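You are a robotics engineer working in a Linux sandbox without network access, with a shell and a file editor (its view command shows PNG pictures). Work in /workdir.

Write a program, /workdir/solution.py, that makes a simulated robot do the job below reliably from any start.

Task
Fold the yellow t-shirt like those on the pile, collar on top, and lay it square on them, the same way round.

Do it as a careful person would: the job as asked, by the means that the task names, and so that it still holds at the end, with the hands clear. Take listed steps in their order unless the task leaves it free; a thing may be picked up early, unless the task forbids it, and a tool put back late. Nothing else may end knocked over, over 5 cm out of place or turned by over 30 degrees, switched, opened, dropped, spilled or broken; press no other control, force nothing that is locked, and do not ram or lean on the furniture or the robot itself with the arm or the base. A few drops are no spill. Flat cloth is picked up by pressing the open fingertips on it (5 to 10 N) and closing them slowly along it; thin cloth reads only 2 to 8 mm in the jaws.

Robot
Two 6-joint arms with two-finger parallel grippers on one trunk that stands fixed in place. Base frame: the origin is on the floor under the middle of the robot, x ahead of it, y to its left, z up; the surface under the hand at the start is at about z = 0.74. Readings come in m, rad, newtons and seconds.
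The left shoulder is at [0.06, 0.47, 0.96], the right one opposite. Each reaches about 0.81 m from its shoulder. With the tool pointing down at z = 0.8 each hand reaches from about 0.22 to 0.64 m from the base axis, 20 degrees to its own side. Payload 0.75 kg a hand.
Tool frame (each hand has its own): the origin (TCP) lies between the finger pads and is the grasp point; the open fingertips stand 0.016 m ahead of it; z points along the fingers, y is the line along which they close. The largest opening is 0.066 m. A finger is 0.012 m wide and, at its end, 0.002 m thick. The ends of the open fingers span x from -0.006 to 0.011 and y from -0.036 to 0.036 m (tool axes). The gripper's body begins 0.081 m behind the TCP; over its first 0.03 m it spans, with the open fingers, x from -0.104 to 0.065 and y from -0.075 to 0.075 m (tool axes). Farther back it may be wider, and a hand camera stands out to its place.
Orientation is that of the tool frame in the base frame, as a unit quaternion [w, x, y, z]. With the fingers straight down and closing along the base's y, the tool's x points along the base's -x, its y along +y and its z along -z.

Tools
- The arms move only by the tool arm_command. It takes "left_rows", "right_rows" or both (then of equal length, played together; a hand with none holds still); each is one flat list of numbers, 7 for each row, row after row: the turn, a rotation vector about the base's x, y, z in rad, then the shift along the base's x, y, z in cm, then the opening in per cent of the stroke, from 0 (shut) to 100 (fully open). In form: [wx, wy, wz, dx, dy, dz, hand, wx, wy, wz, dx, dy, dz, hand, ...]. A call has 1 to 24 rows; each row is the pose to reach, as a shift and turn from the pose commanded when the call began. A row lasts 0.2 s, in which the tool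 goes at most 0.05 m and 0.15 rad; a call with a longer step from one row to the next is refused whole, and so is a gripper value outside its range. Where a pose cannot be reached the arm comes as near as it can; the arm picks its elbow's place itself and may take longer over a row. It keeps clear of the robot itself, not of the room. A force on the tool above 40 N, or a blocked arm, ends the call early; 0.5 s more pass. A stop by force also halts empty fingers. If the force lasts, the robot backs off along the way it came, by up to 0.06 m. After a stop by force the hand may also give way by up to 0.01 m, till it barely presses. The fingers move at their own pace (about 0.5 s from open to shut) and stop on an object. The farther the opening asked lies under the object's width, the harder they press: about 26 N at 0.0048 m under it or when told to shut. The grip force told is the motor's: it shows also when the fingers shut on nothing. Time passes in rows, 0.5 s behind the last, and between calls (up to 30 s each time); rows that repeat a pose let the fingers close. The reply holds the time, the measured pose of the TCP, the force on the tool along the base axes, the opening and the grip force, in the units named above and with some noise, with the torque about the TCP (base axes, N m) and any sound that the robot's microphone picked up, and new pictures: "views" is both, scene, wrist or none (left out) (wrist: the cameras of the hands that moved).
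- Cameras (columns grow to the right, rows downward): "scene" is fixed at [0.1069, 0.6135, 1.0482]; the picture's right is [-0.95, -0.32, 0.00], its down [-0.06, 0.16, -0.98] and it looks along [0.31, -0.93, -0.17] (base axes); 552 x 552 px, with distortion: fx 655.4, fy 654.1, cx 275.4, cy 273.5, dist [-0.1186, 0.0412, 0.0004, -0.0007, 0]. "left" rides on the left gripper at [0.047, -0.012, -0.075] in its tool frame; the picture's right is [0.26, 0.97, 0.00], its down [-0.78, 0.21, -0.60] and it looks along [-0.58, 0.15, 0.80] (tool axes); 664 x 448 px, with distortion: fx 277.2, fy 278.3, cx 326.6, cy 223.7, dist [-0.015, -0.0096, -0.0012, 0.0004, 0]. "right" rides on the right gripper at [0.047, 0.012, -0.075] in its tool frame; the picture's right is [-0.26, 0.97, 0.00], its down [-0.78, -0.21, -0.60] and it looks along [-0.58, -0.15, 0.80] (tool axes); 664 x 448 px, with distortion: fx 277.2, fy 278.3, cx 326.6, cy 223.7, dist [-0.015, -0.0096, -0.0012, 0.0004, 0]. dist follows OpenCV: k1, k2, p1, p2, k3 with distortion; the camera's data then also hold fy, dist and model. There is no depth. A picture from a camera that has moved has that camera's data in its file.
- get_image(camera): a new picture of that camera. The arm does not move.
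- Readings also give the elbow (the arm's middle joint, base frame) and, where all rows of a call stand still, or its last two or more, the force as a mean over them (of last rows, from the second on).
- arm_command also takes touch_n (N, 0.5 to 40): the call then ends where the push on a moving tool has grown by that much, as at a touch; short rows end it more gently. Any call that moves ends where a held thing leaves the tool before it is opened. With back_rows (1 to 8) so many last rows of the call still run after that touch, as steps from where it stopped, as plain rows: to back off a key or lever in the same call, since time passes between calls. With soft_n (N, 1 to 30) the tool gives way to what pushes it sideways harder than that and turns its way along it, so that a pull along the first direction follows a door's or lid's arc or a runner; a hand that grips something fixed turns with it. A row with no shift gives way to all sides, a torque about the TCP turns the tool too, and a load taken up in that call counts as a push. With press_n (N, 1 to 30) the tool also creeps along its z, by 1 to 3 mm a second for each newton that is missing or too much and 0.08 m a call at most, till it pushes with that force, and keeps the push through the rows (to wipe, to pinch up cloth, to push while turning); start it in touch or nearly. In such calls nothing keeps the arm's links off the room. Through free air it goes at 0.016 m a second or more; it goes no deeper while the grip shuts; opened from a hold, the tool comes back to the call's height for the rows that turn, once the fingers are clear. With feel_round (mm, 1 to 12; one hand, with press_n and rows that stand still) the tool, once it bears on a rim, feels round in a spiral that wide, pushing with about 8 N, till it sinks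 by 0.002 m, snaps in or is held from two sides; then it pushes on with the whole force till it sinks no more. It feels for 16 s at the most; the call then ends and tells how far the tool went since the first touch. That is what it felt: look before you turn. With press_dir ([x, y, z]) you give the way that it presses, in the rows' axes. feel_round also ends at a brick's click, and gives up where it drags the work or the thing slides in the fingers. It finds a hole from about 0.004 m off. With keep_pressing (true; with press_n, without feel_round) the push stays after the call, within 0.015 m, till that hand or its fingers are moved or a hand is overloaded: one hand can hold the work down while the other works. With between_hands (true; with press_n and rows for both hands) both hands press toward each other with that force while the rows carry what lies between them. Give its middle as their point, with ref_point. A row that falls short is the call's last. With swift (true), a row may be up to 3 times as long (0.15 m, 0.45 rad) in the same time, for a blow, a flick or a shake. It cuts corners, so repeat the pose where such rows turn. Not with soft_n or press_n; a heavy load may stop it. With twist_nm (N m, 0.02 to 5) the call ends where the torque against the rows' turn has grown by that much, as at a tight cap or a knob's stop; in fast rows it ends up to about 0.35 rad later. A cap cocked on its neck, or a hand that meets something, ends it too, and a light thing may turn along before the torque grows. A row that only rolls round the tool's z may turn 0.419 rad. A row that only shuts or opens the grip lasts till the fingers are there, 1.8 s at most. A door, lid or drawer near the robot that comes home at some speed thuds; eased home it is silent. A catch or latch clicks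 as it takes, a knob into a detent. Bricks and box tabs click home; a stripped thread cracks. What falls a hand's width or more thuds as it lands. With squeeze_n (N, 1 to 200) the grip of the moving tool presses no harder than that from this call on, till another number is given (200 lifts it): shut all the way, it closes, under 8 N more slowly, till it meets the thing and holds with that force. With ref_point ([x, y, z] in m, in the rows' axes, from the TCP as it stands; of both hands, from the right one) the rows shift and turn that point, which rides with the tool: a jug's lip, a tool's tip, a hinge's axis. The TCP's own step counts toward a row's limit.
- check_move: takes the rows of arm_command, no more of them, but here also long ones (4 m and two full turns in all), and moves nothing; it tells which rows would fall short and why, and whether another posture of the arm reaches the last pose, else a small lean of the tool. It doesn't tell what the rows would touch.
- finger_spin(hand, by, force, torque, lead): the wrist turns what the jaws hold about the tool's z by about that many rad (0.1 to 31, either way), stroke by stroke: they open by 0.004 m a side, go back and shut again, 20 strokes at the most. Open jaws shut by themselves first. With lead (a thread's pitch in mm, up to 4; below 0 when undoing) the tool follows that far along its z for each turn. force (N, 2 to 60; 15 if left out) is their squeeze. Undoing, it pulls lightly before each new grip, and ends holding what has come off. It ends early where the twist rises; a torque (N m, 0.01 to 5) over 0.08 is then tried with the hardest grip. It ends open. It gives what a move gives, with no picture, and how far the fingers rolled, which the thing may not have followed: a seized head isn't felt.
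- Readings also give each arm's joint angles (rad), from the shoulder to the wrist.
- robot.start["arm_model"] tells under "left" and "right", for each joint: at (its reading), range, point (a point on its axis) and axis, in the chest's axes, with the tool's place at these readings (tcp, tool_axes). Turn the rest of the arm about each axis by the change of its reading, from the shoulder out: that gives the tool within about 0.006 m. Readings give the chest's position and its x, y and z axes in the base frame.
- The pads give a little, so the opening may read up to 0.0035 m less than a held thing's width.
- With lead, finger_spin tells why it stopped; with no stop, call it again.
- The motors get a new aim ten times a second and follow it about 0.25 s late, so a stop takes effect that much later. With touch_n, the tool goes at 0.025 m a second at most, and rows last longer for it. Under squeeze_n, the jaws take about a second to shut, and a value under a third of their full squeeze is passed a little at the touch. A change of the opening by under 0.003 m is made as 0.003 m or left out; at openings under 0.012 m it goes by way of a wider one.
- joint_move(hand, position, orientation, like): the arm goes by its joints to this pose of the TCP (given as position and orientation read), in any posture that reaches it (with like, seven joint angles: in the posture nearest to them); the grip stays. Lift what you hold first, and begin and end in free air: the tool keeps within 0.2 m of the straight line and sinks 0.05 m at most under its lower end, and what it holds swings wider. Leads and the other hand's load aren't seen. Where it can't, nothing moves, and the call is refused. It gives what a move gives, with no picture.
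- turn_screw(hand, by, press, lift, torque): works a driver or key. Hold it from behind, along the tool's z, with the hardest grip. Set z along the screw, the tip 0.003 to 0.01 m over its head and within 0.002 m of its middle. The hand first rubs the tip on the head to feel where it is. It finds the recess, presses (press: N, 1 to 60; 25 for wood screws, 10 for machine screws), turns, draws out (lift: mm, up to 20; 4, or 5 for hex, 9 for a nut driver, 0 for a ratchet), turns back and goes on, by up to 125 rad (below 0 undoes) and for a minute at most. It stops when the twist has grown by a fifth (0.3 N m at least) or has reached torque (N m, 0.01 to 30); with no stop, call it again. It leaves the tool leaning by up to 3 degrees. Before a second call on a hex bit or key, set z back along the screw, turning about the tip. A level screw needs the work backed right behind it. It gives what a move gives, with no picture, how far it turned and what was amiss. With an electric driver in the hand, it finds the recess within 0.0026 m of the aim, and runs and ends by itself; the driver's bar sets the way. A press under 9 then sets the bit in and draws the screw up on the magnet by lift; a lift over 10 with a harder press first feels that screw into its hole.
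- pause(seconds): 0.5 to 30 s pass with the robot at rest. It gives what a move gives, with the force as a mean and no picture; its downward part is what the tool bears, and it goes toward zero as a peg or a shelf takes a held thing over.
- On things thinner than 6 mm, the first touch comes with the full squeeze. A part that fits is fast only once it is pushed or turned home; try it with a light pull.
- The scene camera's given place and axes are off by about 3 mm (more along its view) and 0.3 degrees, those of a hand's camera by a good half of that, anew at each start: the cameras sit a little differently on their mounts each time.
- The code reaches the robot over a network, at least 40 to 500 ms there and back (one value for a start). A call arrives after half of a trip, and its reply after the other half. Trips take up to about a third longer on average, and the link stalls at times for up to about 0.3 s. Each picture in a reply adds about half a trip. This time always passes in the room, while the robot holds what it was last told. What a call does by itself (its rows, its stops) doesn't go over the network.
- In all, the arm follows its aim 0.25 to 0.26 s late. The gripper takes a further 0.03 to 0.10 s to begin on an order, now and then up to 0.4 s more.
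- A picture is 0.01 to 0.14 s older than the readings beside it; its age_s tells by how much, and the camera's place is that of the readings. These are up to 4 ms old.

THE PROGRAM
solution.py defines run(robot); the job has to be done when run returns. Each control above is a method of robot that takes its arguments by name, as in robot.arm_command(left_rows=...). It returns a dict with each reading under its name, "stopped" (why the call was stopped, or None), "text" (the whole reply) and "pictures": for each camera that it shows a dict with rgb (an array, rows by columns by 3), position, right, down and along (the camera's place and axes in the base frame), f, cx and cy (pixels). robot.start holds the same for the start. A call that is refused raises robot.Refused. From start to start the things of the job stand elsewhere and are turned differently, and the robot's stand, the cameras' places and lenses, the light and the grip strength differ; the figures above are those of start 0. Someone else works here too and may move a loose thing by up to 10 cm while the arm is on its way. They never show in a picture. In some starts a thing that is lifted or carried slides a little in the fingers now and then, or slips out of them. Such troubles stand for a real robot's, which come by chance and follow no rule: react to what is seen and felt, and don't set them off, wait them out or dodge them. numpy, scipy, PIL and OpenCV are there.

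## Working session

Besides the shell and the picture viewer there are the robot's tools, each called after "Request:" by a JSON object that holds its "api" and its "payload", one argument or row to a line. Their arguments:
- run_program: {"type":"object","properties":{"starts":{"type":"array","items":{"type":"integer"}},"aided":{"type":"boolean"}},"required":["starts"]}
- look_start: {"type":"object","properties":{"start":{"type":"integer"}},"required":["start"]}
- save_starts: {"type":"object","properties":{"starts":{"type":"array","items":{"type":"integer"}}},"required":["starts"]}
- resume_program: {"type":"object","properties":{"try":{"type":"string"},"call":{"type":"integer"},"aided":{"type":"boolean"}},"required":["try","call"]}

Start 0 reads:
time: 0.0
left_position: [0.3835, 0.163, 0.977]
left_orientation: [-0.005, 0.003, 1.0, 0.005]
left_contact_force: [0.8, -0.2, 0.4]
left_torque: [0.0, 0.0, -0.02]
left_grip_width: 0.0659
left_grip_force: 0.1
left_joint angles: [0.759, 0.328, 0.0, 1.405, 0.0, 1.424, 0.754]
left_elbow: [0.1709, 0.3649, 1.225]
right_position: [0.4133, -0.2475, 0.9699]
right_orientation: [-0.006, -0.002, 1.0, -0.004]
right_contact_force: [1.1, 0.5, -0.6]
right_torque: [-0.04, -0.01, 0.0]
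right_grip_width: 0.0659
right_grip_force: 0.1
right_joint angles: [0.562, 0.237, 0.0, 1.562, 0.0, 1.358, 0.559]
right_elbow: [0.1689, -0.4022, 1.2381]
chest position: [-0.0, -0.0001, 0.96]
chest axes: [[1.0, 0.0, 0.0], [0.0, 1.0, 0.0], [0.0, 0.0, 1.0]]
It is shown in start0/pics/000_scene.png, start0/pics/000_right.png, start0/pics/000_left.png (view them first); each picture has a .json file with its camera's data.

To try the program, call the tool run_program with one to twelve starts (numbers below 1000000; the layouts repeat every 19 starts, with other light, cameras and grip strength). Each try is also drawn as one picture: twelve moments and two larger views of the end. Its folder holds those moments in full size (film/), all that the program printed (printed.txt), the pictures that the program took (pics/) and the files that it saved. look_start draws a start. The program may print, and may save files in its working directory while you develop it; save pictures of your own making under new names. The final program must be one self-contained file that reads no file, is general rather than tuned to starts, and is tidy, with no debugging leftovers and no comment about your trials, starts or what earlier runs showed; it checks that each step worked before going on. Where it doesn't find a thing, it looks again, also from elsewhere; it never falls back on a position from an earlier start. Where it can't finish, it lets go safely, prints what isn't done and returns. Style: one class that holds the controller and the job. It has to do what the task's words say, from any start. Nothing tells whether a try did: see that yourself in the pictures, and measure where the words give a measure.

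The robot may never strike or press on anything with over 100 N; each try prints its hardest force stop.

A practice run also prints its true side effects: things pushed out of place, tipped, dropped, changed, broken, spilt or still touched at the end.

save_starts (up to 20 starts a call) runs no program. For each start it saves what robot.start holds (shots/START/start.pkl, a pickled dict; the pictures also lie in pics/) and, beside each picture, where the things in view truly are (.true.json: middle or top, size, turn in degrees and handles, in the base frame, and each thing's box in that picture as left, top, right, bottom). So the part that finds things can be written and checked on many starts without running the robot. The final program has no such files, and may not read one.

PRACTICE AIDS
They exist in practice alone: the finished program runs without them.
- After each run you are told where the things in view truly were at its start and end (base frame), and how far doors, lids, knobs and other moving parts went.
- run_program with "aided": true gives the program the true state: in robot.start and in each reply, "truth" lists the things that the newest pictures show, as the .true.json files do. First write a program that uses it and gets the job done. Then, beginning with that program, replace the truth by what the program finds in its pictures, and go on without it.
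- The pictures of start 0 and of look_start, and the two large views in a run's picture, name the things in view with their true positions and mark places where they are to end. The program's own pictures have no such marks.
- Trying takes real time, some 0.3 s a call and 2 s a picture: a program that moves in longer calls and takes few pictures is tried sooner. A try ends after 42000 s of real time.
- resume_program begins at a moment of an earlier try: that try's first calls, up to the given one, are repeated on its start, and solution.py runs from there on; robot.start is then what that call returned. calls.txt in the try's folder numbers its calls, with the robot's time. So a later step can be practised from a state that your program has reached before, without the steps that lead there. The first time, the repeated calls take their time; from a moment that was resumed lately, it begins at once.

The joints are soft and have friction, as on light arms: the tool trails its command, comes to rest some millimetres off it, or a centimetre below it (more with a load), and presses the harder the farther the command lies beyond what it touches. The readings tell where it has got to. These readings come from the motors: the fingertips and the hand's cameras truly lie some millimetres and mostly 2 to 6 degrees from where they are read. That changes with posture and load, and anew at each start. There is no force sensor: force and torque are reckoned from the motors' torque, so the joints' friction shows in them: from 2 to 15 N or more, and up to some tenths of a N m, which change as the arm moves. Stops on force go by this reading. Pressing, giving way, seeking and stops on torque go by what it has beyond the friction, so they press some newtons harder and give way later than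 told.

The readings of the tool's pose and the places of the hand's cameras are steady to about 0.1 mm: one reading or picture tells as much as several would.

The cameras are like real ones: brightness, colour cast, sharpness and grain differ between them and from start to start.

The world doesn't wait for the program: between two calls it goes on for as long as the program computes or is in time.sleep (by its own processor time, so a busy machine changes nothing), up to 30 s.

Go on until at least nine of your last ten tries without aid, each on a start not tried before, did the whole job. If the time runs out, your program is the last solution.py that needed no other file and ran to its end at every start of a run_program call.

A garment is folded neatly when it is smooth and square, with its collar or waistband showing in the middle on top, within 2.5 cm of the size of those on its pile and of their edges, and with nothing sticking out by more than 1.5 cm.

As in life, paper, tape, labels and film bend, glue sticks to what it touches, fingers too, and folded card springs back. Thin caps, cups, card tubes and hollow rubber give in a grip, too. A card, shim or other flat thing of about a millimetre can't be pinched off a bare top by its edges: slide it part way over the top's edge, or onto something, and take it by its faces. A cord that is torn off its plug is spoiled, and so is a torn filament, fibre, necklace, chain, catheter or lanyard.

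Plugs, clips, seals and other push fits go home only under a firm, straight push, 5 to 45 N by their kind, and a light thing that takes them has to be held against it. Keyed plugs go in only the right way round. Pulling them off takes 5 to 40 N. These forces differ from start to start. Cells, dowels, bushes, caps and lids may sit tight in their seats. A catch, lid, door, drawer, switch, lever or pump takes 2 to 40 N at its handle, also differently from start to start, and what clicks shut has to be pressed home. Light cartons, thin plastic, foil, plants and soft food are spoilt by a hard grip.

```bash
cd /workdir; ls -laR . | head -50; cat start0/pics/*.json; nproc; free -g; python3 -V; pip list 2>/dev/null
```

```text
.:
total 16
drwxr-xr-x  4 agent agent 4096 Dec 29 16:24 .
drwxr-xr-x 22 root  root  4096 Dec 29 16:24 ..
drwxr-xr-x  2 agent agent 4096 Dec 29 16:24 pics
drwxr-xr-x  3 agent agent 4096 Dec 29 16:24 start0

./pics:
total 8
drwxr-xr-x 2 agent agent 4096 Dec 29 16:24 .
drwxr-xr-x 4 agent agent 4096 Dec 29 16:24 ..

./start0:
total 12
drwxr-xr-x 3 agent agent 4096 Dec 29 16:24 .
drwxr-xr-x 4 agent agent 4096 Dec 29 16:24 ..
drwxr-xr-x 2 agent agent 4096 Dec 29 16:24 pics

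./start0/pics:
total 1124
drwxr-xr-x 2 agent agent   4096 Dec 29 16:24 .
drwxr-xr-x 3 agent agent   4096 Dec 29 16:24 ..
-rw-r--r-- 1 agent agent    274 Jan  1  1970 000_left.json
-rw-r--r-- 1 agent agent 365418 Jan  1  1970 000_left.png
-rw-r--r-- 1 agent agent    277 Jan  1  1970 000_right.json
-rw-r--r-- 1 agent agent 332701 Jan  1  1970 000_right.png
-rw-r--r-- 1 agent agent    277 Jan  1  1970 000_scene.json
-rw-r--r-- 1 agent agent 423393 Jan  1  1970 000_scene.png
{"position": [0.3371, 0.15, 1.0533], "right": [-0.2509, 0.968, 0.0122], "down": [0.7827, 0.1955, 0.5909], "along": [0.5695, 0.1578, -0.8067], "f": 277.2, "cx": 326.6, "cy": 223.7, "fy": 278.3, "dist": [-0.015, -0.0096, -0.0012, 0.0004, 0], "model": "radial", "age_s": 0.033}{"position": [0.3668, -0.2344, 1.0461], "right": [0.2529, 0.9675, -0.012], "down": [0.7836, -0.1975, 0.5891], "along": [0.5675, -0.1583, -0.808], "f": 277.2, "cx": 326.6, "cy": 223.7, "fy": 278.3, "dist": [-0.015, -0.0096, -0.0012, 0.0004, 0], "model": "radial", "age_s": 0.04}{"position": [0.1069, 0.6135, 1.0482], "right": [-0.9477, -0.3192, 0.0], "down": [-0.0555, 0.1647, -0.9848], "along": [0.3143, -0.9333, -0.1738], "f": 655.4, "cx": 275.4, "cy": 273.5, "fy": 654.1, "dist": [-0.1186, 0.0412, 0.0004, -0.0007, 0], "model": "radial", "age_s": 0.09}2
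               total        used        free      shared  buff/cache   available
Mem:               3           0           3           0           0           3
Swap:              0           0           0
Python 3.13.15
```

View /workdir/start0/pics/000_scene.png

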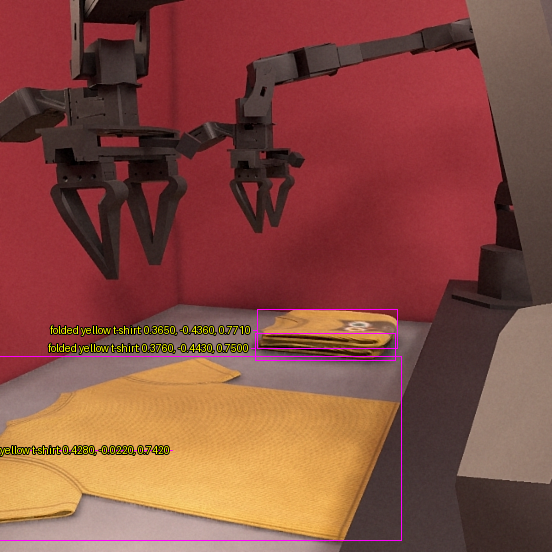

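View /workdir/start0/pics/000_left.png

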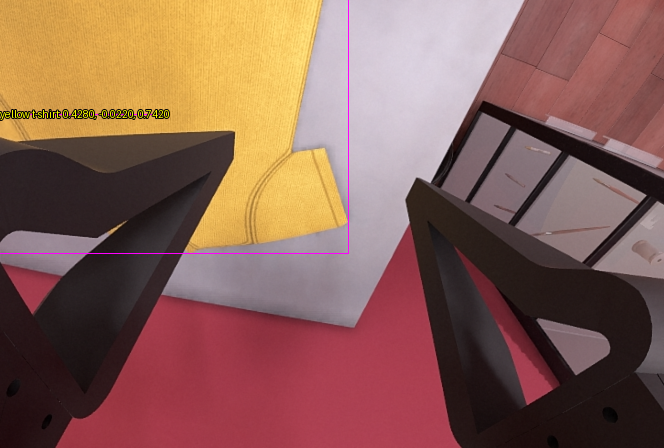

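View /workdir/start0/pics/000_right.png

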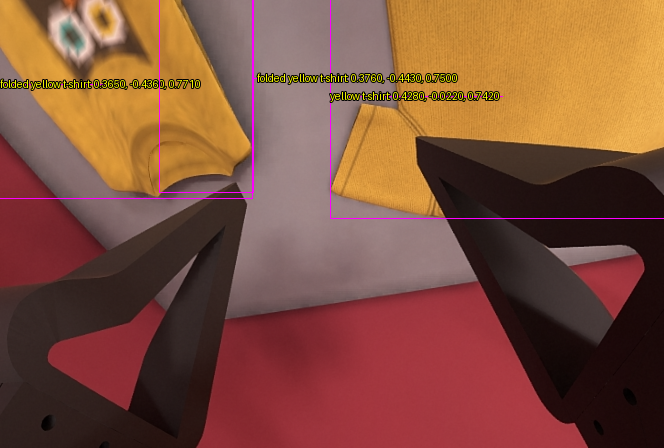

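Request:
{"api": "save_starts", "payload": {
  "starts": [0,1,2,3,4,5,6,7,8,9,10,11,12,13,14,15,16,17,18]
}}

```text
shots/0: start.pkl, pics/000_scene.true.json, pics/000_right.true.json, pics/000_left.true.json
shots/1: start.pkl, pics/000_scene.true.json, pics/000_right.true.json, pics/000_left.true.json
shots/2: start.pkl, pics/000_scene.true.json, pics/000_right.true.json, pics/000_left.true.json
shots/3: start.pkl, pics/000_scene.true.json, pics/000_right.true.json, pics/000_left.true.json
shots/4: start.pkl, pics/000_scene.true.json, pics/000_right.true.json, pics/000_left.true.json
shots/5: start.pkl, pics/000_scene.true.json, pics/000_right.true.json, pics/000_left.true.json
shots/6: start.pkl, pics/000_scene.true.json, pics/000_right.true.json, pics/000_left.true.json
shots/7: start.pkl, pics/000_scene.true.json, pics/000_right.true.json, pics/000_left.true.json
shots/8: start.pkl, pics/000_scene.true.json, pics/000_right.true.json, pics/000_left.true.json
shots/9: start.pkl, pics/000_scene.true.json, pics/000_right.true.json, pics/000_left.true.json
shots/10: start.pkl, pics/000_scene.true.json, pics/000_right.true.json, pics/000_left.true.json
shots/11: start.pkl, pics/000_scene.true.json, pics/000_right.true.json, pics/000_left.true.json
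shots/12: start.pkl, pics/000_scene.true.json, pics/000_right.true.json, pics/000_left.true.json
shots/13: start.pkl, pics/000_scene.true.json, pics/000_right.true.json, pics/000_left.true.json
shots/14: start.pkl, pics/000_scene.true.json, pics/000_right.true.json, pics/000_left.true.json
shots/15: start.pkl, pics/000_scene.true.json, pics/000_right.true.json, pics/000_left.true.json
shots/16: start.pkl, pics/000_scene.true.json, pics/000_right.true.json, pics/000_left.true.json
shots/17: start.pkl, pics/000_scene.true.json, pics/000_right.true.json, pics/000_left.true.json
shots/18: start.pkl, pics/000_scene.true.json, pics/000_right.true.json, pics/000_left.true.json
```

```bash
cd /workdir; ls -R shots | head -40; python3 -c "
import numpy, scipy, cv2, PIL; print(numpy.__version__, scipy.__version__, cv2.__version__, PIL.__version__)
import matplotlib"; python3 -c "import skimage"; python3 -c "import numba"; which gcc g++
```

```text
shots:
0
1
10
11
12
13
14
15
16
17
18
2
3
4
5
6
7
8
9

shots/0:
pics
start.pkl

shots/0/pics:
000_left.json
000_left.png
000_left.true.json
000_right.json
000_right.png
000_right.true.json
000_scene.json
000_scene.png
000_scene.true.json

shots/1:
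pics
start.pkl

2.3.5 1.16.1 4.12.0 12.3.0Traceback (most recent call last):
  File "<string>", line 3, in <module>
    import matplotlib
ModuleNotFoundError: No module named 'matplotlib'
Traceback (most recent call last):
  File "<string>", line 1, in <module>
    import skimage
ModuleNotFoundError: No module named 'skimage'
Traceback (most recent call last):
  File "<string>", line 1, in <module>
    import numba
ModuleNotFoundError: No module named 'numba'
which: no gcc in (/usr/local/sbin:/usr/local/bin:/usr/sbin:/usr/bin:/sbin:/bin)
which: no g++ in (/usr/local/sbin:/usr/local/bin:/usr/sbin:/usr/bin:/sbin:/bin)
```

```bash
cd /workdir; cat shots/0/pics/*.true.json; echo; python3 -c "
import pickle
s=pickle.load(open('shots/0/start.pkl','rb'))
for k,v in s.items():
    if k=='pictures':
        for c,p in v.items(): print(c,{a:(b if a!='rgb' else b.shape) for a,b in p.items()})
    else: print(k,':',v)
"
```

```text
{"time_s": 0.0, "things": [{"name": "yellow t-shirt", "centre": [0.428, -0.022, 0.742], "corners": [[0.543, 0.23, 0.743], [0.197, 0.144, 0.742], [0.197, -0.189, 0.742], [0.543, -0.274, 0.743]], "top_z": 0.748, "own_corners": [[0.197, -0.189, 0.742], [0.197, 0.144, 0.742], [0.543, 0.23, 0.743], [0.543, -0.274, 0.743]], "lies_open": 1.0, "neck": [0.631, -0.022, 0.742], "box": [-31, -30, 348, 253]}, {"name": "folded yellow t-shirt", "centre": [0.365, -0.436, 0.771], "size": [0.189, 0.229, 0.021], "yaw": -89.0, "tilt": 0, "foot_top_z": [0.761, 0.782]}, {"name": "folded yellow t-shirt", "centre": [0.376, -0.443, 0.75], "size": [0.189, 0.229, 0.021], "yaw": -91.0, "tilt": 0, "foot_top_z": [0.738, 0.762]}]}{"time_s": 0.0, "things": [{"name": "yellow t-shirt", "centre": [0.428, -0.022, 0.742], "corners": [[0.543, 0.23, 0.743], [0.197, 0.144, 0.742], [0.197, -0.189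, 0.742], [0.543, -0.274, 0.743]], "top_z": 0.748, "own_corners": [[0.197, -0.189, 0.742], [0.197, 0.144, 0.742], [0.543, 0.23, 0.743], [0.543, -0.274, 0.743]], "lies_open": 1.0, "neck": [0.631, -0.022, 0.742], "box": [330, -30, 685, 218]}, {"name": "folded yellow t-shirt", "centre": [0.365, -0.436, 0.771], "size": [0.189, 0.229, 0.021], "yaw": -89.0, "tilt": 0, "foot_top_z": [0.761, 0.782], "box": [-31, -30, 252, 198]}, {"name": "folded yellow t-shirt", "centre": [0.376, -0.443, 0.75], "size": [0.189, 0.229, 0.021], "yaw": -91.0, "tilt": 0, "foot_top_z": [0.738, 0.762], "box": [159, -30, 253, 192]}]}{"time_s": 0.0, "things": [{"name": "yellow t-shirt", "centre": [0.428, -0.022, 0.742], "corners": [[0.543, 0.23, 0.743], [0.197, 0.144, 0.742], [0.197, -0.189, 0.742], [0.543, -0.274, 0.743]], "top_z": 0.748, "own_corners": [[0.197, -0.189, 0.742], [0.197, 0.144, 0.742], [0.543, 0.23, 0.743], [0.543, -0.274, 0.743]], "lies_open": 1.0, "neck": [0.631, -0.022, 0.742], "box": [-11, 356, 401, 540]}, {"name": "folded yellow t-shirt", "centre": [0.365, -0.436, 0.771], "size": [0.189, 0.229, 0.021], "yaw": -89.0, "tilt": 0, "foot_top_z": [0.761, 0.782], "box": [257, 309, 397, 348]}, {"name": "folded yellow t-shirt", "centre": [0.376, -0.443, 0.75], "size": [0.189, 0.229, 0.021], "yaw": -91.0, "tilt": 0, "foot_top_z": [0.738, 0.762], "box": [255, 333, 395, 360]}]}
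stopped : None
text : time: 0.0
left_position: [0.3835, 0.163, 0.977]
left_orientation: [-0.005, 0.003, 1.0, 0.005]
left_contact_force: [0.8, -0.2, 0.4]
left_torque: [0.0, 0.0, -0.02]
left_grip_width: 0.0659
left_grip_force: 0.1
left_joint angles: [0.759, 0.328, 0.0, 1.405, 0.0, 1.424, 0.754]
left_elbow: [0.1709, 0.3649, 1.225]
right_position: [0.4133, -0.2475, 0.9699]
right_orientation: [-0.006, -0.002, 1.0, -0.004]
right_contact_force: [1.1, 0.5, -0.6]
right_torque: [-0.04, -0.01, 0.0]
right_grip_width: 0.0659
right_grip_force: 0.1
right_joint angles: [0.562, 0.237, 0.0, 1.562, 0.0, 1.358, 0.559]
right_elbow: [0.1689, -0.4022, 1.2381]
chest position: [-0.0, -0.0001, 0.96]
chest axes: [[1.0, 0.0, 0.0], [0.0, 1.0, 0.0], [0.0, 0.0, 1.0]]
time : 0.0
left_position : [0.3835, 0.163, 0.977]
left_orientation : [-0.005, 0.003, 1.0, 0.005]
left_contact_force : [0.8, -0.2, 0.4]
left_torque : [0.0, 0.0, -0.02]
left_grip_width : 0.0659
left_grip_force : 0.1
left_joint angles : [0.759, 0.328, 0.0, 1.405, 0.0, 1.424, 0.754]
left_elbow : [0.1709, 0.3649, 1.225]
right_position : [0.4133, -0.2475, 0.9699]
right_orientation : [-0.006, -0.002, 1.0, -0.004]
right_contact_force : [1.1, 0.5, -0.6]
right_torque : [-0.04, -0.01, 0.0]
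right_grip_width : 0.0659
right_grip_force : 0.1
right_joint angles : [0.562, 0.237, 0.0, 1.562, 0.0, 1.358, 0.559]
right_elbow : [0.1689, -0.4022, 1.2381]
chest position : [-0.0, -0.0001, 0.96]
chest axes : [[1.0, 0.0, 0.0], [0.0, 1.0, 0.0], [0.0, 0.0, 1.0]]
scene {'position': array([0.1069, 0.6135, 1.0482]), 'right': array([-0.9477, -0.3192,  0.    ]), 'down': array([-0.0555,  0.1647, -0.9848]), 'along': array([ 0.3143, -0.9333, -0.1738]), 'f': 655.4, 'cx': 275.4, 'cy': 273.5, 'fy': 654.1, 'dist': array([-0.1186,  0.0412,  0.0004, -0.0007,  0.    ]), 'model': 'radial', 'age_s': 0.09, 'rgb': (552, 552, 3)}
right {'position': array([ 0.3668, -0.2344,  1.0461]), 'right': array([ 0.2529,  0.9675, -0.012 ]), 'down': array([ 0.7836, -0.1975,  0.5891]), 'along': array([ 0.5675, -0.1583, -0.808 ]), 'f': 277.2, 'cx': 326.6, 'cy': 223.7, 'fy': 278.3, 'dist': array([-0.015 , -0.0096, -0.0012,  0.0004,  0.    ]), 'model': 'radial', 'age_s': 0.04, 'rgb': (448, 664, 3)}
left {'position': array([0.3371, 0.15  , 1.0533]), 'right': array([-0.2509,  0.968 ,  0.0122]), 'down': array([0.7827, 0.1955, 0.5909]), 'along': array([ 0.5695,  0.1578, -0.8067]), 'f': 277.2, 'cx': 326.6, 'cy': 223.7, 'fy': 278.3, 'dist': array([-0.015 , -0.0096, -0.0012,  0.0004,  0.    ]), 'model': 'radial', 'age_s': 0.033, 'rgb': (448, 664, 3)}
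arm_model : {'left': {'at': [0.75887, 0.32742, 0.0, 1.40482, 0.00017, 1.42401, 0.75363], 'range': [[-3.05433, 3.05433], [-1.81514, 1.22173], [0.0, 0.0], [0.03491, 3.10669], [-3.05433, 3.05433], [-1.8326, 2.19911], [-3.05433, 3.05433]], 'point': [[0.06, 0.47, -0.048], [0.06, 0.47, 0.0], [0.06, 0.47, 0.0], [0.1709, 0.3648, 0.2649], [0.3142, 0.229, 0.2328], [0.3858, 0.1611, 0.2167], [0.3847, 0.1621, 0.112]], 'axis': [[0.0, 0.0, -1.0], [0.6881, 0.7256, 0.0], [0.0, 0.0, 0.0], [0.6881, 0.7256, 0.0], [-0.7162, 0.6792, 0.1607], [0.6881, 0.7256, -0.0002], [0.0107, -0.0099, 0.9999]], 'slides': [False, False, False, False, False, False, False], 'tcp': [0.3837, 0.163, 0.017], 'tool_axes': [[-0.9999, 0.0044, 0.0099], [0.0045, 0.9999, 0.0098], [-0.0099, 0.0099, -0.9999]]}, 'right': {'at': [0.56235, 0.23684, 0.0, 1.56224, -0.00087, 1.35822, 0.55833], 'range': [[-3.05433, 3.05433], [-1.81514, 1.22173], [0.0, 0.0], [0.03491, 3.10669], [-3.05433, 3.05433], [-1.8326, 2.19911], [-3.05433, 3.05433]], 'point': [[0.06, -0.47, -0.0481], [0.06, -0.47, 0.0], [0.06, -0.47, 0.0], [0.1685, -0.4016, 0.2777], [0.3334, -0.2978, 0.2324], [0.4158, -0.2458, 0.2098], [0.4144, -0.2468, 0.105]], 'axis': [[0.0, 0.0, 1.0], [-0.5331, 0.8461, 0.0], [0.0, 0.0, 0.0], [-0.5331, 0.8461, 0.0], [0.8241, 0.5193, -0.2263], [-0.5333, 0.846, -0.0008], [-0.0128, -0.009, -0.9999]], 'slides': [False, False, False, False, False, False, False], 'tcp': [0.4133, -0.2476, 0.01], 'tool_axes': [[-0.9999, -0.0032, 0.012], [-0.0033, 1.0, -0.009], [-0.012, -0.009, -0.9999]]}}
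```

```bash
cd /workdir; python3 -c "
import json,pickle
for i in range(19):
    seen={}
    for c in ['scene','left','right']:
        t=json.load(open(f'shots/{i}/pics/000_{c}.true.json'))
        L = t if isinstance(t,list) else t.get('things',t)
        for o in L:
            o=dict(o); o.pop('box',None)
            seen[json.dumps(o)]=1
    s=pickle.load(open(f'shots/{i}/start.pkl','rb'))
    print(i, s['left_position'], s['right_position'], s['chest position'], s['pictures']['scene']['position'])
    for k in seen: print('   ',k)
"
```

```text
0 [0.3835, 0.163, 0.977] [0.4133, -0.2475, 0.9699] [-0.0, -0.0001, 0.96] [0.1069 0.6135 1.0482]
    {"name": "yellow t-shirt", "centre": [0.428, -0.022, 0.742], "corners": [[0.543, 0.23, 0.743], [0.197, 0.144, 0.742], [0.197, -0.189, 0.742], [0.543, -0.274, 0.743]], "top_z": 0.748, "own_corners": [[0.197, -0.189, 0.742], [0.197, 0.144, 0.742], [0.543, 0.23, 0.743], [0.543, -0.274, 0.743]], "lies_open": 1.0, "neck": [0.631, -0.022, 0.742]}
    {"name": "folded yellow t-shirt", "centre": [0.365, -0.436, 0.771], "size": [0.189, 0.229, 0.021], "yaw": -89.0, "tilt": 0, "foot_top_z": [0.761, 0.782]}
    {"name": "folded yellow t-shirt", "centre": [0.376, -0.443, 0.75], "size": [0.189, 0.229, 0.021], "yaw": -91.0, "tilt": 0, "foot_top_z": [0.738, 0.762]}
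1 [0.3404, 0.0926, 0.9935] [0.3215, -0.1459, 1.0521] [0.0001, -0.0002, 0.9599] [0.326  0.6151 1.0968]
    {"name": "yellow t-shirt", "centre": [0.428, -0.022, 0.742], "corners": [[0.543, 0.23, 0.743], [0.197, 0.144, 0.742], [0.197, -0.189, 0.742], [0.543, -0.274, 0.743]], "top_z": 0.748, "own_corners": [[0.197, -0.189, 0.742], [0.197, 0.144, 0.742], [0.543, 0.23, 0.743], [0.543, -0.274, 0.743]], "lies_open": 1.0, "neck": [0.631, -0.022, 0.742]}
    {"name": "folded yellow t-shirt", "centre": [0.428, -0.442, 0.771], "size": [0.189, 0.229, 0.021], "yaw": -65.0, "tilt": 0, "foot_top_z": [0.761, 0.782]}
    {"name": "folded yellow t-shirt", "centre": [0.44, -0.446, 0.75], "size": [0.189, 0.229, 0.021], "yaw": -68.0, "tilt": 0, "foot_top_z": [0.738, 0.762]}
2 [0.3911, 0.1442, 0.9728] [0.326, -0.134, 1.0154] [0.0, 0.0, 0.9599] [-0.3482  0.7446  1.1877]
    {"name": "yellow t-shirt", "centre": [0.428, -0.022, 0.742], "corners": [[0.543, 0.23, 0.743], [0.197, 0.144, 0.742], [0.197, -0.189, 0.742], [0.543, -0.274, 0.743]], "top_z": 0.748, "own_corners": [[0.197, -0.189, 0.742], [0.197, 0.144, 0.742], [0.543, 0.23, 0.743], [0.543, -0.274, 0.743]], "lies_open": 1.0, "neck": [0.631, -0.022, 0.742]}
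    {"name": "folded yellow t-shirt", "centre": [0.326, -0.366, 0.771], "size": [0.189, 0.229, 0.021], "yaw": -85.0, "tilt": 0, "foot_top_z": [0.761, 0.782]}
    {"name": "folded yellow t-shirt", "centre": [0.34, -0.37, 0.75], "size": [0.189, 0.229, 0.021], "yaw": -88.0, "tilt": 0, "foot_top_z": [0.738, 0.762]}
3 [0.3787, 0.1743, 0.9929] [0.3609, -0.2102, 1.033] [0.0001, -0.0001, 0.96] [-0.11   -0.4997  1.1867]
    {"name": "yellow t-shirt", "centre": [0.428, -0.022, 0.742], "corners": [[0.543, 0.23, 0.743], [0.197, 0.144, 0.742], [0.197, -0.189, 0.742], [0.543, -0.274, 0.743]], "top_z": 0.748, "own_corners": [[0.197, -0.189, 0.742], [0.197, 0.144, 0.742], [0.543, 0.23, 0.743], [0.543, -0.274, 0.743]], "lies_open": 1.0, "neck": [0.631, -0.022, 0.742]}
    {"name": "folded yellow t-shirt", "centre": [0.39, -0.423, 0.771], "size": [0.189, 0.229, 0.021], "yaw": -99.0, "tilt": 0, "foot_top_z": [0.761, 0.782]}
    {"name": "folded yellow t-shirt", "centre": [0.398, -0.438, 0.75], "size": [0.189, 0.229, 0.021], "yaw": -101.0, "tilt": 0, "foot_top_z": [0.738, 0.762]}
4 [0.2707, 0.1026, 1.0644] [0.3548, -0.2193, 1.0089] [0.0002, -0.0001, 0.96] [0.4431 0.5489 1.149 ]
    {"name": "yellow t-shirt", "centre": [0.428, -0.022, 0.742], "corners": [[0.543, 0.23, 0.743], [0.197, 0.144, 0.742], [0.197, -0.189, 0.742], [0.543, -0.274, 0.743]], "top_z": 0.748, "own_corners": [[0.197, -0.189, 0.742], [0.197, 0.144, 0.742], [0.543, 0.23, 0.743], [0.543, -0.274, 0.743]], "lies_open": 1.0, "neck": [0.631, -0.022, 0.742]}
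    {"name": "folded yellow t-shirt", "centre": [0.354, -0.459, 0.771], "size": [0.189, 0.229, 0.021], "yaw": -87.0, "tilt": 0, "foot_top_z": [0.761, 0.782]}
    {"name": "folded yellow t-shirt", "centre": [0.366, -0.465, 0.75], "size": [0.189, 0.229, 0.021], "yaw": -90.0, "tilt": 0, "foot_top_z": [0.738, 0.762]}
5 [0.3244, 0.1383, 1.0435] [0.3299, -0.124, 1.0125] [0.0002, 0.0001, 0.9599] [0.6379 0.5607 1.0634]
    {"name": "yellow t-shirt", "centre": [0.428, -0.022, 0.742], "corners": [[0.543, 0.23, 0.743], [0.197, 0.144, 0.742], [0.197, -0.189, 0.742], [0.543, -0.274, 0.743]], "top_z": 0.748, "own_corners": [[0.197, -0.189, 0.742], [0.197, 0.144, 0.742], [0.543, 0.23, 0.743], [0.543, -0.274, 0.743]], "lies_open": 1.0, "neck": [0.631, -0.022, 0.742]}
    {"name": "folded yellow t-shirt", "centre": [0.359, -0.391, 0.771], "size": [0.189, 0.229, 0.021], "yaw": -101.0, "tilt": 0, "foot_top_z": [0.761, 0.782]}
    {"name": "folded yellow t-shirt", "centre": [0.367, -0.404, 0.75], "size": [0.189, 0.229, 0.021], "yaw": -104.0, "tilt": 0, "foot_top_z": [0.738, 0.762]}
6 [0.2726, 0.0965, 1.0555] [0.3196, -0.1497, 1.0604] [0.0001, 0.0, 0.9599] [0.4535 0.6027 1.069 ]
    {"name": "yellow t-shirt", "centre": [0.428, -0.022, 0.742], "corners": [[0.543, 0.23, 0.743], [0.197, 0.144, 0.742], [0.197, -0.189, 0.742], [0.543, -0.274, 0.743]], "top_z": 0.748, "own_corners": [[0.197, -0.189, 0.742], [0.197, 0.144, 0.742], [0.543, 0.23, 0.743], [0.543, -0.274, 0.743]], "lies_open": 1.0, "neck": [0.631, -0.022, 0.742]}
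    {"name": "folded yellow t-shirt", "centre": [0.411, -0.396, 0.771], "size": [0.189, 0.229, 0.021], "yaw": -87.0, "tilt": 0, "foot_top_z": [0.761, 0.782]}
    {"name": "folded yellow t-shirt", "centre": [0.423, -0.402, 0.75], "size": [0.189, 0.229, 0.021], "yaw": -90.0, "tilt": 0, "foot_top_z": [0.738, 0.762]}
7 [0.3248, 0.1395, 1.0609] [0.3688, -0.194, 1.038] [0.0, -0.0002, 0.96] [0.6325 0.5134 1.1369]
    {"name": "yellow t-shirt", "centre": [0.428, -0.022, 0.742], "corners": [[0.543, 0.23, 0.743], [0.197, 0.144, 0.742], [0.197, -0.189, 0.742], [0.543, -0.274, 0.743]], "top_z": 0.748, "own_corners": [[0.197, -0.189, 0.742], [0.197, 0.144, 0.742], [0.543, 0.23, 0.743], [0.543, -0.274, 0.743]], "lies_open": 1.0, "neck": [0.631, -0.022, 0.742]}
    {"name": "folded yellow t-shirt", "centre": [0.338, -0.36, 0.771], "size": [0.189, 0.229, 0.021], "yaw": -90.0, "tilt": 0, "foot_top_z": [0.761, 0.782]}
    {"name": "folded yellow t-shirt", "centre": [0.349, -0.369, 0.75], "size": [0.189, 0.229, 0.021], "yaw": -93.0, "tilt": 0, "foot_top_z": [0.738, 0.762]}
8 [0.3337, 0.1132, 1.0062] [0.3046, -0.1787, 1.0686] [0.0001, -0.0001, 0.9601] [-0.0357  0.4768  1.1852]
    {"name": "yellow t-shirt", "centre": [0.428, -0.022, 0.742], "corners": [[0.543, 0.23, 0.743], [0.197, 0.144, 0.742], [0.197, -0.189, 0.742], [0.543, -0.274, 0.743]], "top_z": 0.748, "own_corners": [[0.197, -0.189, 0.742], [0.197, 0.144, 0.742], [0.543, 0.23, 0.743], [0.543, -0.274, 0.743]], "lies_open": 1.0, "neck": [0.631, -0.022, 0.742]}
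    {"name": "folded yellow t-shirt", "centre": [0.345, -0.434, 0.771], "size": [0.189, 0.229, 0.021], "yaw": -113.0, "tilt": 0, "foot_top_z": [0.761, 0.782]}
    {"name": "folded yellow t-shirt", "centre": [0.35, -0.44, 0.75], "size": [0.189, 0.229, 0.021], "yaw": -116.0, "tilt": 0, "foot_top_z": [0.738, 0.762]}
9 [0.3182, 0.154, 1.0346] [0.4222, -0.2457, 0.9858] [0.0, 0.0, 0.96] [0.5224 0.5904 1.0869]
    {"name": "yellow t-shirt", "centre": [0.428, -0.022, 0.742], "corners": [[0.543, 0.23, 0.743], [0.197, 0.144, 0.742], [0.197, -0.189, 0.742], [0.543, -0.274, 0.743]], "top_z": 0.748, "own_corners": [[0.197, -0.189, 0.742], [0.197, 0.144, 0.742], [0.543, 0.23, 0.743], [0.543, -0.274, 0.743]], "lies_open": 1.0, "neck": [0.631, -0.022, 0.742]}
    {"name": "folded yellow t-shirt", "centre": [0.42, -0.429, 0.771], "size": [0.189, 0.229, 0.021], "yaw": -78.0, "tilt": 0, "foot_top_z": [0.761, 0.782]}
    {"name": "folded yellow t-shirt", "centre": [0.433, -0.428, 0.75], "size": [0.189, 0.229, 0.021], "yaw": -81.0, "tilt": 0, "foot_top_z": [0.738, 0.762]}
10 [0.3273, 0.1324, 1.0548] [0.3623, -0.2062, 0.9943] [0.0001, 0.0001, 0.96] [-0.1459  0.4515  1.0249]
    {"name": "yellow t-shirt", "centre": [0.428, -0.022, 0.742], "corners": [[0.543, 0.23, 0.743], [0.197, 0.144, 0.742], [0.197, -0.189, 0.742], [0.543, -0.274, 0.743]], "top_z": 0.748, "own_corners": [[0.197, -0.189, 0.742], [0.197, 0.144, 0.742], [0.543, 0.23, 0.743], [0.543, -0.274, 0.743]], "lies_open": 1.0, "neck": [0.631, -0.022, 0.742]}
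    {"name": "folded yellow t-shirt", "centre": [0.378, -0.439, 0.771], "size": [0.189, 0.229, 0.021], "yaw": -67.0, "tilt": 0, "foot_top_z": [0.761, 0.782]}
    {"name": "folded yellow t-shirt", "centre": [0.391, -0.442, 0.75], "size": [0.189, 0.229, 0.021], "yaw": -70.0, "tilt": 0, "foot_top_z": [0.738, 0.762]}
11 [0.3982, 0.122, 0.9684] [0.3866, -0.1546, 0.9744] [0.0, 0.0001, 0.9598] [-0.1343 -0.4879  1.1135]
    {"name": "yellow t-shirt", "centre": [0.428, -0.022, 0.742], "corners": [[0.543, 0.23, 0.743], [0.197, 0.144, 0.742], [0.197, -0.189, 0.742], [0.543, -0.274, 0.743]], "top_z": 0.748, "own_corners": [[0.197, -0.189, 0.742], [0.197, 0.144, 0.742], [0.543, 0.23, 0.743], [0.543, -0.274, 0.743]], "lies_open": 1.0, "neck": [0.631, -0.022, 0.742]}
    {"name": "folded yellow t-shirt", "centre": [0.36, -0.429, 0.771], "size": [0.189, 0.229, 0.021], "yaw": -96.0, "tilt": 0, "foot_top_z": [0.761, 0.782]}
    {"name": "folded yellow t-shirt", "centre": [0.37, -0.443, 0.75], "size": [0.189, 0.229, 0.021], "yaw": -98.0, "tilt": 0, "foot_top_z": [0.738, 0.762]}
12 [0.3272, 0.1337, 1.042] [0.3621, -0.2064, 1.0394] [-0.0001, -0.0001, 0.96] [0.5703 0.553  1.0828]
    {"name": "yellow t-shirt", "centre": [0.428, -0.022, 0.742], "corners": [[0.543, 0.23, 0.743], [0.197, 0.144, 0.742], [0.197, -0.189, 0.742], [0.543, -0.274, 0.743]], "top_z": 0.748, "own_corners": [[0.197, -0.189, 0.742], [0.197, 0.144, 0.742], [0.543, 0.23, 0.743], [0.543, -0.274, 0.743]], "lies_open": 1.0, "neck": [0.631, -0.022, 0.742]}
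    {"name": "folded yellow t-shirt", "centre": [0.408, -0.432, 0.771], "size": [0.189, 0.229, 0.021], "yaw": -93.0, "tilt": 0, "foot_top_z": [0.761, 0.782]}
    {"name": "folded yellow t-shirt", "centre": [0.418, -0.443, 0.75], "size": [0.189, 0.229, 0.021], "yaw": -95.0, "tilt": 0, "foot_top_z": [0.738, 0.762]}
13 [0.3367, 0.1055, 0.9965] [0.3229, -0.1409, 1.0548] [-0.0001, -0.0, 0.9601] [0.1605 0.5996 1.1328]
    {"name": "yellow t-shirt", "centre": [0.428, -0.022, 0.742], "corners": [[0.543, 0.23, 0.743], [0.197, 0.144, 0.742], [0.197, -0.189, 0.742], [0.543, -0.274, 0.743]], "top_z": 0.748, "own_corners": [[0.197, -0.189, 0.742], [0.197, 0.144, 0.742], [0.543, 0.23, 0.743], [0.543, -0.274, 0.743]], "lies_open": 1.0, "neck": [0.631, -0.022, 0.742]}
    {"name": "folded yellow t-shirt", "centre": [0.34, -0.441, 0.771], "size": [0.189, 0.229, 0.021], "yaw": -66.0, "tilt": 0, "foot_top_z": [0.761, 0.782]}
    {"name": "folded yellow t-shirt", "centre": [0.352, -0.445, 0.75], "size": [0.189, 0.229, 0.021], "yaw": -68.0, "tilt": 0, "foot_top_z": [0.738, 0.762]}
14 [0.2779, 0.0766, 1.0688] [0.4299, -0.2336, 0.9923] [-0.0001, 0.0, 0.9599] [0.444  0.5668 1.04  ]
    {"name": "yellow t-shirt", "centre": [0.428, -0.022, 0.742], "corners": [[0.543, 0.23, 0.743], [0.197, 0.144, 0.742], [0.197, -0.189, 0.742], [0.543, -0.274, 0.743]], "top_z": 0.748, "own_corners": [[0.197, -0.189, 0.742], [0.197, 0.144, 0.742], [0.543, 0.23, 0.743], [0.543, -0.274, 0.743]], "lies_open": 1.0, "neck": [0.631, -0.022, 0.742]}
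    {"name": "folded yellow t-shirt", "centre": [0.382, -0.425, 0.771], "size": [0.189, 0.229, 0.021], "yaw": -73.0, "tilt": 0, "foot_top_z": [0.761, 0.782]}
    {"name": "folded yellow t-shirt", "centre": [0.395, -0.425, 0.75], "size": [0.189, 0.229, 0.021], "yaw": -75.0, "tilt": 0, "foot_top_z": [0.738, 0.762]}
15 [0.2662, 0.1129, 1.071] [0.3263, -0.1345, 1.0219] [-0.0, -0.0001, 0.96] [0.404  0.6377 1.0377]
    {"name": "yellow t-shirt", "centre": [0.428, -0.022, 0.742], "corners": [[0.543, 0.23, 0.743], [0.197, 0.144, 0.742], [0.197, -0.189, 0.742], [0.543, -0.274, 0.743]], "top_z": 0.748, "own_corners": [[0.197, -0.189, 0.742], [0.197, 0.144, 0.742], [0.543, 0.23, 0.743], [0.543, -0.274, 0.743]], "lies_open": 1.0, "neck": [0.631, -0.022, 0.742]}
    {"name": "folded yellow t-shirt", "centre": [0.374, -0.437, 0.771], "size": [0.189, 0.229, 0.021], "yaw": -92.0, "tilt": 0, "foot_top_z": [0.761, 0.782]}
    {"name": "folded yellow t-shirt", "centre": [0.384, -0.447, 0.75], "size": [0.189, 0.229, 0.021], "yaw": -94.0, "tilt": 0, "foot_top_z": [0.738, 0.762]}
16 [0.3204, 0.149, 1.0573] [0.3148, -0.1589, 1.0353] [0.0, 0.0, 0.96] [0.5345 0.5834 1.1144]
    {"name": "yellow t-shirt", "centre": [0.428, -0.022, 0.742], "corners": [[0.543, 0.23, 0.743], [0.197, 0.144, 0.742], [0.197, -0.189, 0.742], [0.543, -0.274, 0.743]], "top_z": 0.748, "own_corners": [[0.197, -0.189, 0.742], [0.197, 0.144, 0.742], [0.543, 0.23, 0.743], [0.543, -0.274, 0.743]], "lies_open": 1.0, "neck": [0.631, -0.022, 0.742]}
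    {"name": "folded yellow t-shirt", "centre": [0.402, -0.404, 0.771], "size": [0.189, 0.229, 0.021], "yaw": -93.0, "tilt": 0, "foot_top_z": [0.761, 0.782]}
    {"name": "folded yellow t-shirt", "centre": [0.412, -0.415, 0.75], "size": [0.189, 0.229, 0.021], "yaw": -95.0, "tilt": 0, "foot_top_z": [0.738, 0.762]}
17 [0.3364, 0.1059, 0.9762] [0.3144, -0.1611, 1.071] [-0.0, 0.0, 0.9601] [-0.1497 -0.5048  1.0377]
    {"name": "yellow t-shirt", "centre": [0.428, -0.022, 0.742], "corners": [[0.543, 0.23, 0.743], [0.197, 0.144, 0.742], [0.197, -0.189, 0.742], [0.543, -0.274, 0.743]], "top_z": 0.748, "own_corners": [[0.197, -0.189, 0.742], [0.197, 0.144, 0.742], [0.543, 0.23, 0.743], [0.543, -0.274, 0.743]], "lies_open": 1.0, "neck": [0.631, -0.022, 0.742]}
    {"name": "folded yellow t-shirt", "centre": [0.417, -0.408, 0.771], "size": [0.189, 0.229, 0.021], "yaw": -96.0, "tilt": 0, "foot_top_z": [0.761, 0.782]}
    {"name": "folded yellow t-shirt", "centre": [0.426, -0.423, 0.75], "size": [0.189, 0.229, 0.021], "yaw": -99.0, "tilt": 0, "foot_top_z": [0.738, 0.762]}
18 [0.3827, 0.1662, 0.9817] [0.3807, -0.169, 0.9876] [-0.0001, -0.0, 0.9599] [-0.0663  0.4897  1.181 ]
    {"name": "yellow t-shirt", "centre": [0.428, -0.022, 0.742], "corners": [[0.543, 0.23, 0.743], [0.197, 0.144, 0.742], [0.197, -0.189, 0.742], [0.543, -0.274, 0.743]], "top_z": 0.748, "own_corners": [[0.197, -0.189, 0.742], [0.197, 0.144, 0.742], [0.543, 0.23, 0.743], [0.543, -0.274, 0.743]], "lies_open": 1.0, "neck": [0.631, -0.022, 0.742]}
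    {"name": "folded yellow t-shirt", "centre": [0.396, -0.398, 0.771], "size": [0.189, 0.229, 0.021], "yaw": -91.0, "tilt": 0, "foot_top_z": [0.761, 0.782]}
    {"name": "folded yellow t-shirt", "centre": [0.407, -0.407, 0.75], "size": [0.189, 0.229, 0.021], "yaw": -93.0, "tilt": 0, "foot_top_z": [0.738, 0.762]}
```

```bash
cd /workdir; mkdir -p dev; cat > dev/mont.py <<'E'
import cv2, numpy as np, pickle
for c,sz,cols in [('scene',(368,368),5),('right',(415,280),4),('left',(415,280),4)]:
    ims=[]
    for i in range(19):
        s=pickle.load(open(f'shots/{i}/start.pkl','rb'))
        im=cv2.resize(s['pictures'][c]['rgb'][:,:,::-1].copy(),sz,interpolation=cv2.INTER_AREA)
        cv2.putText(im,str(i),(5,20),0,0.7,(255,255,255),2)
        ims.append(im)
    ims.append(np.zeros_like(im))
    cv2.imwrite(f'dev/m_{c}.png',np.vstack([np.hstack(ims[r*cols:(r+1)*cols]) for r in range(20//cols)]))
E
python3 dev/mont.py
```

```text
(no output)
```

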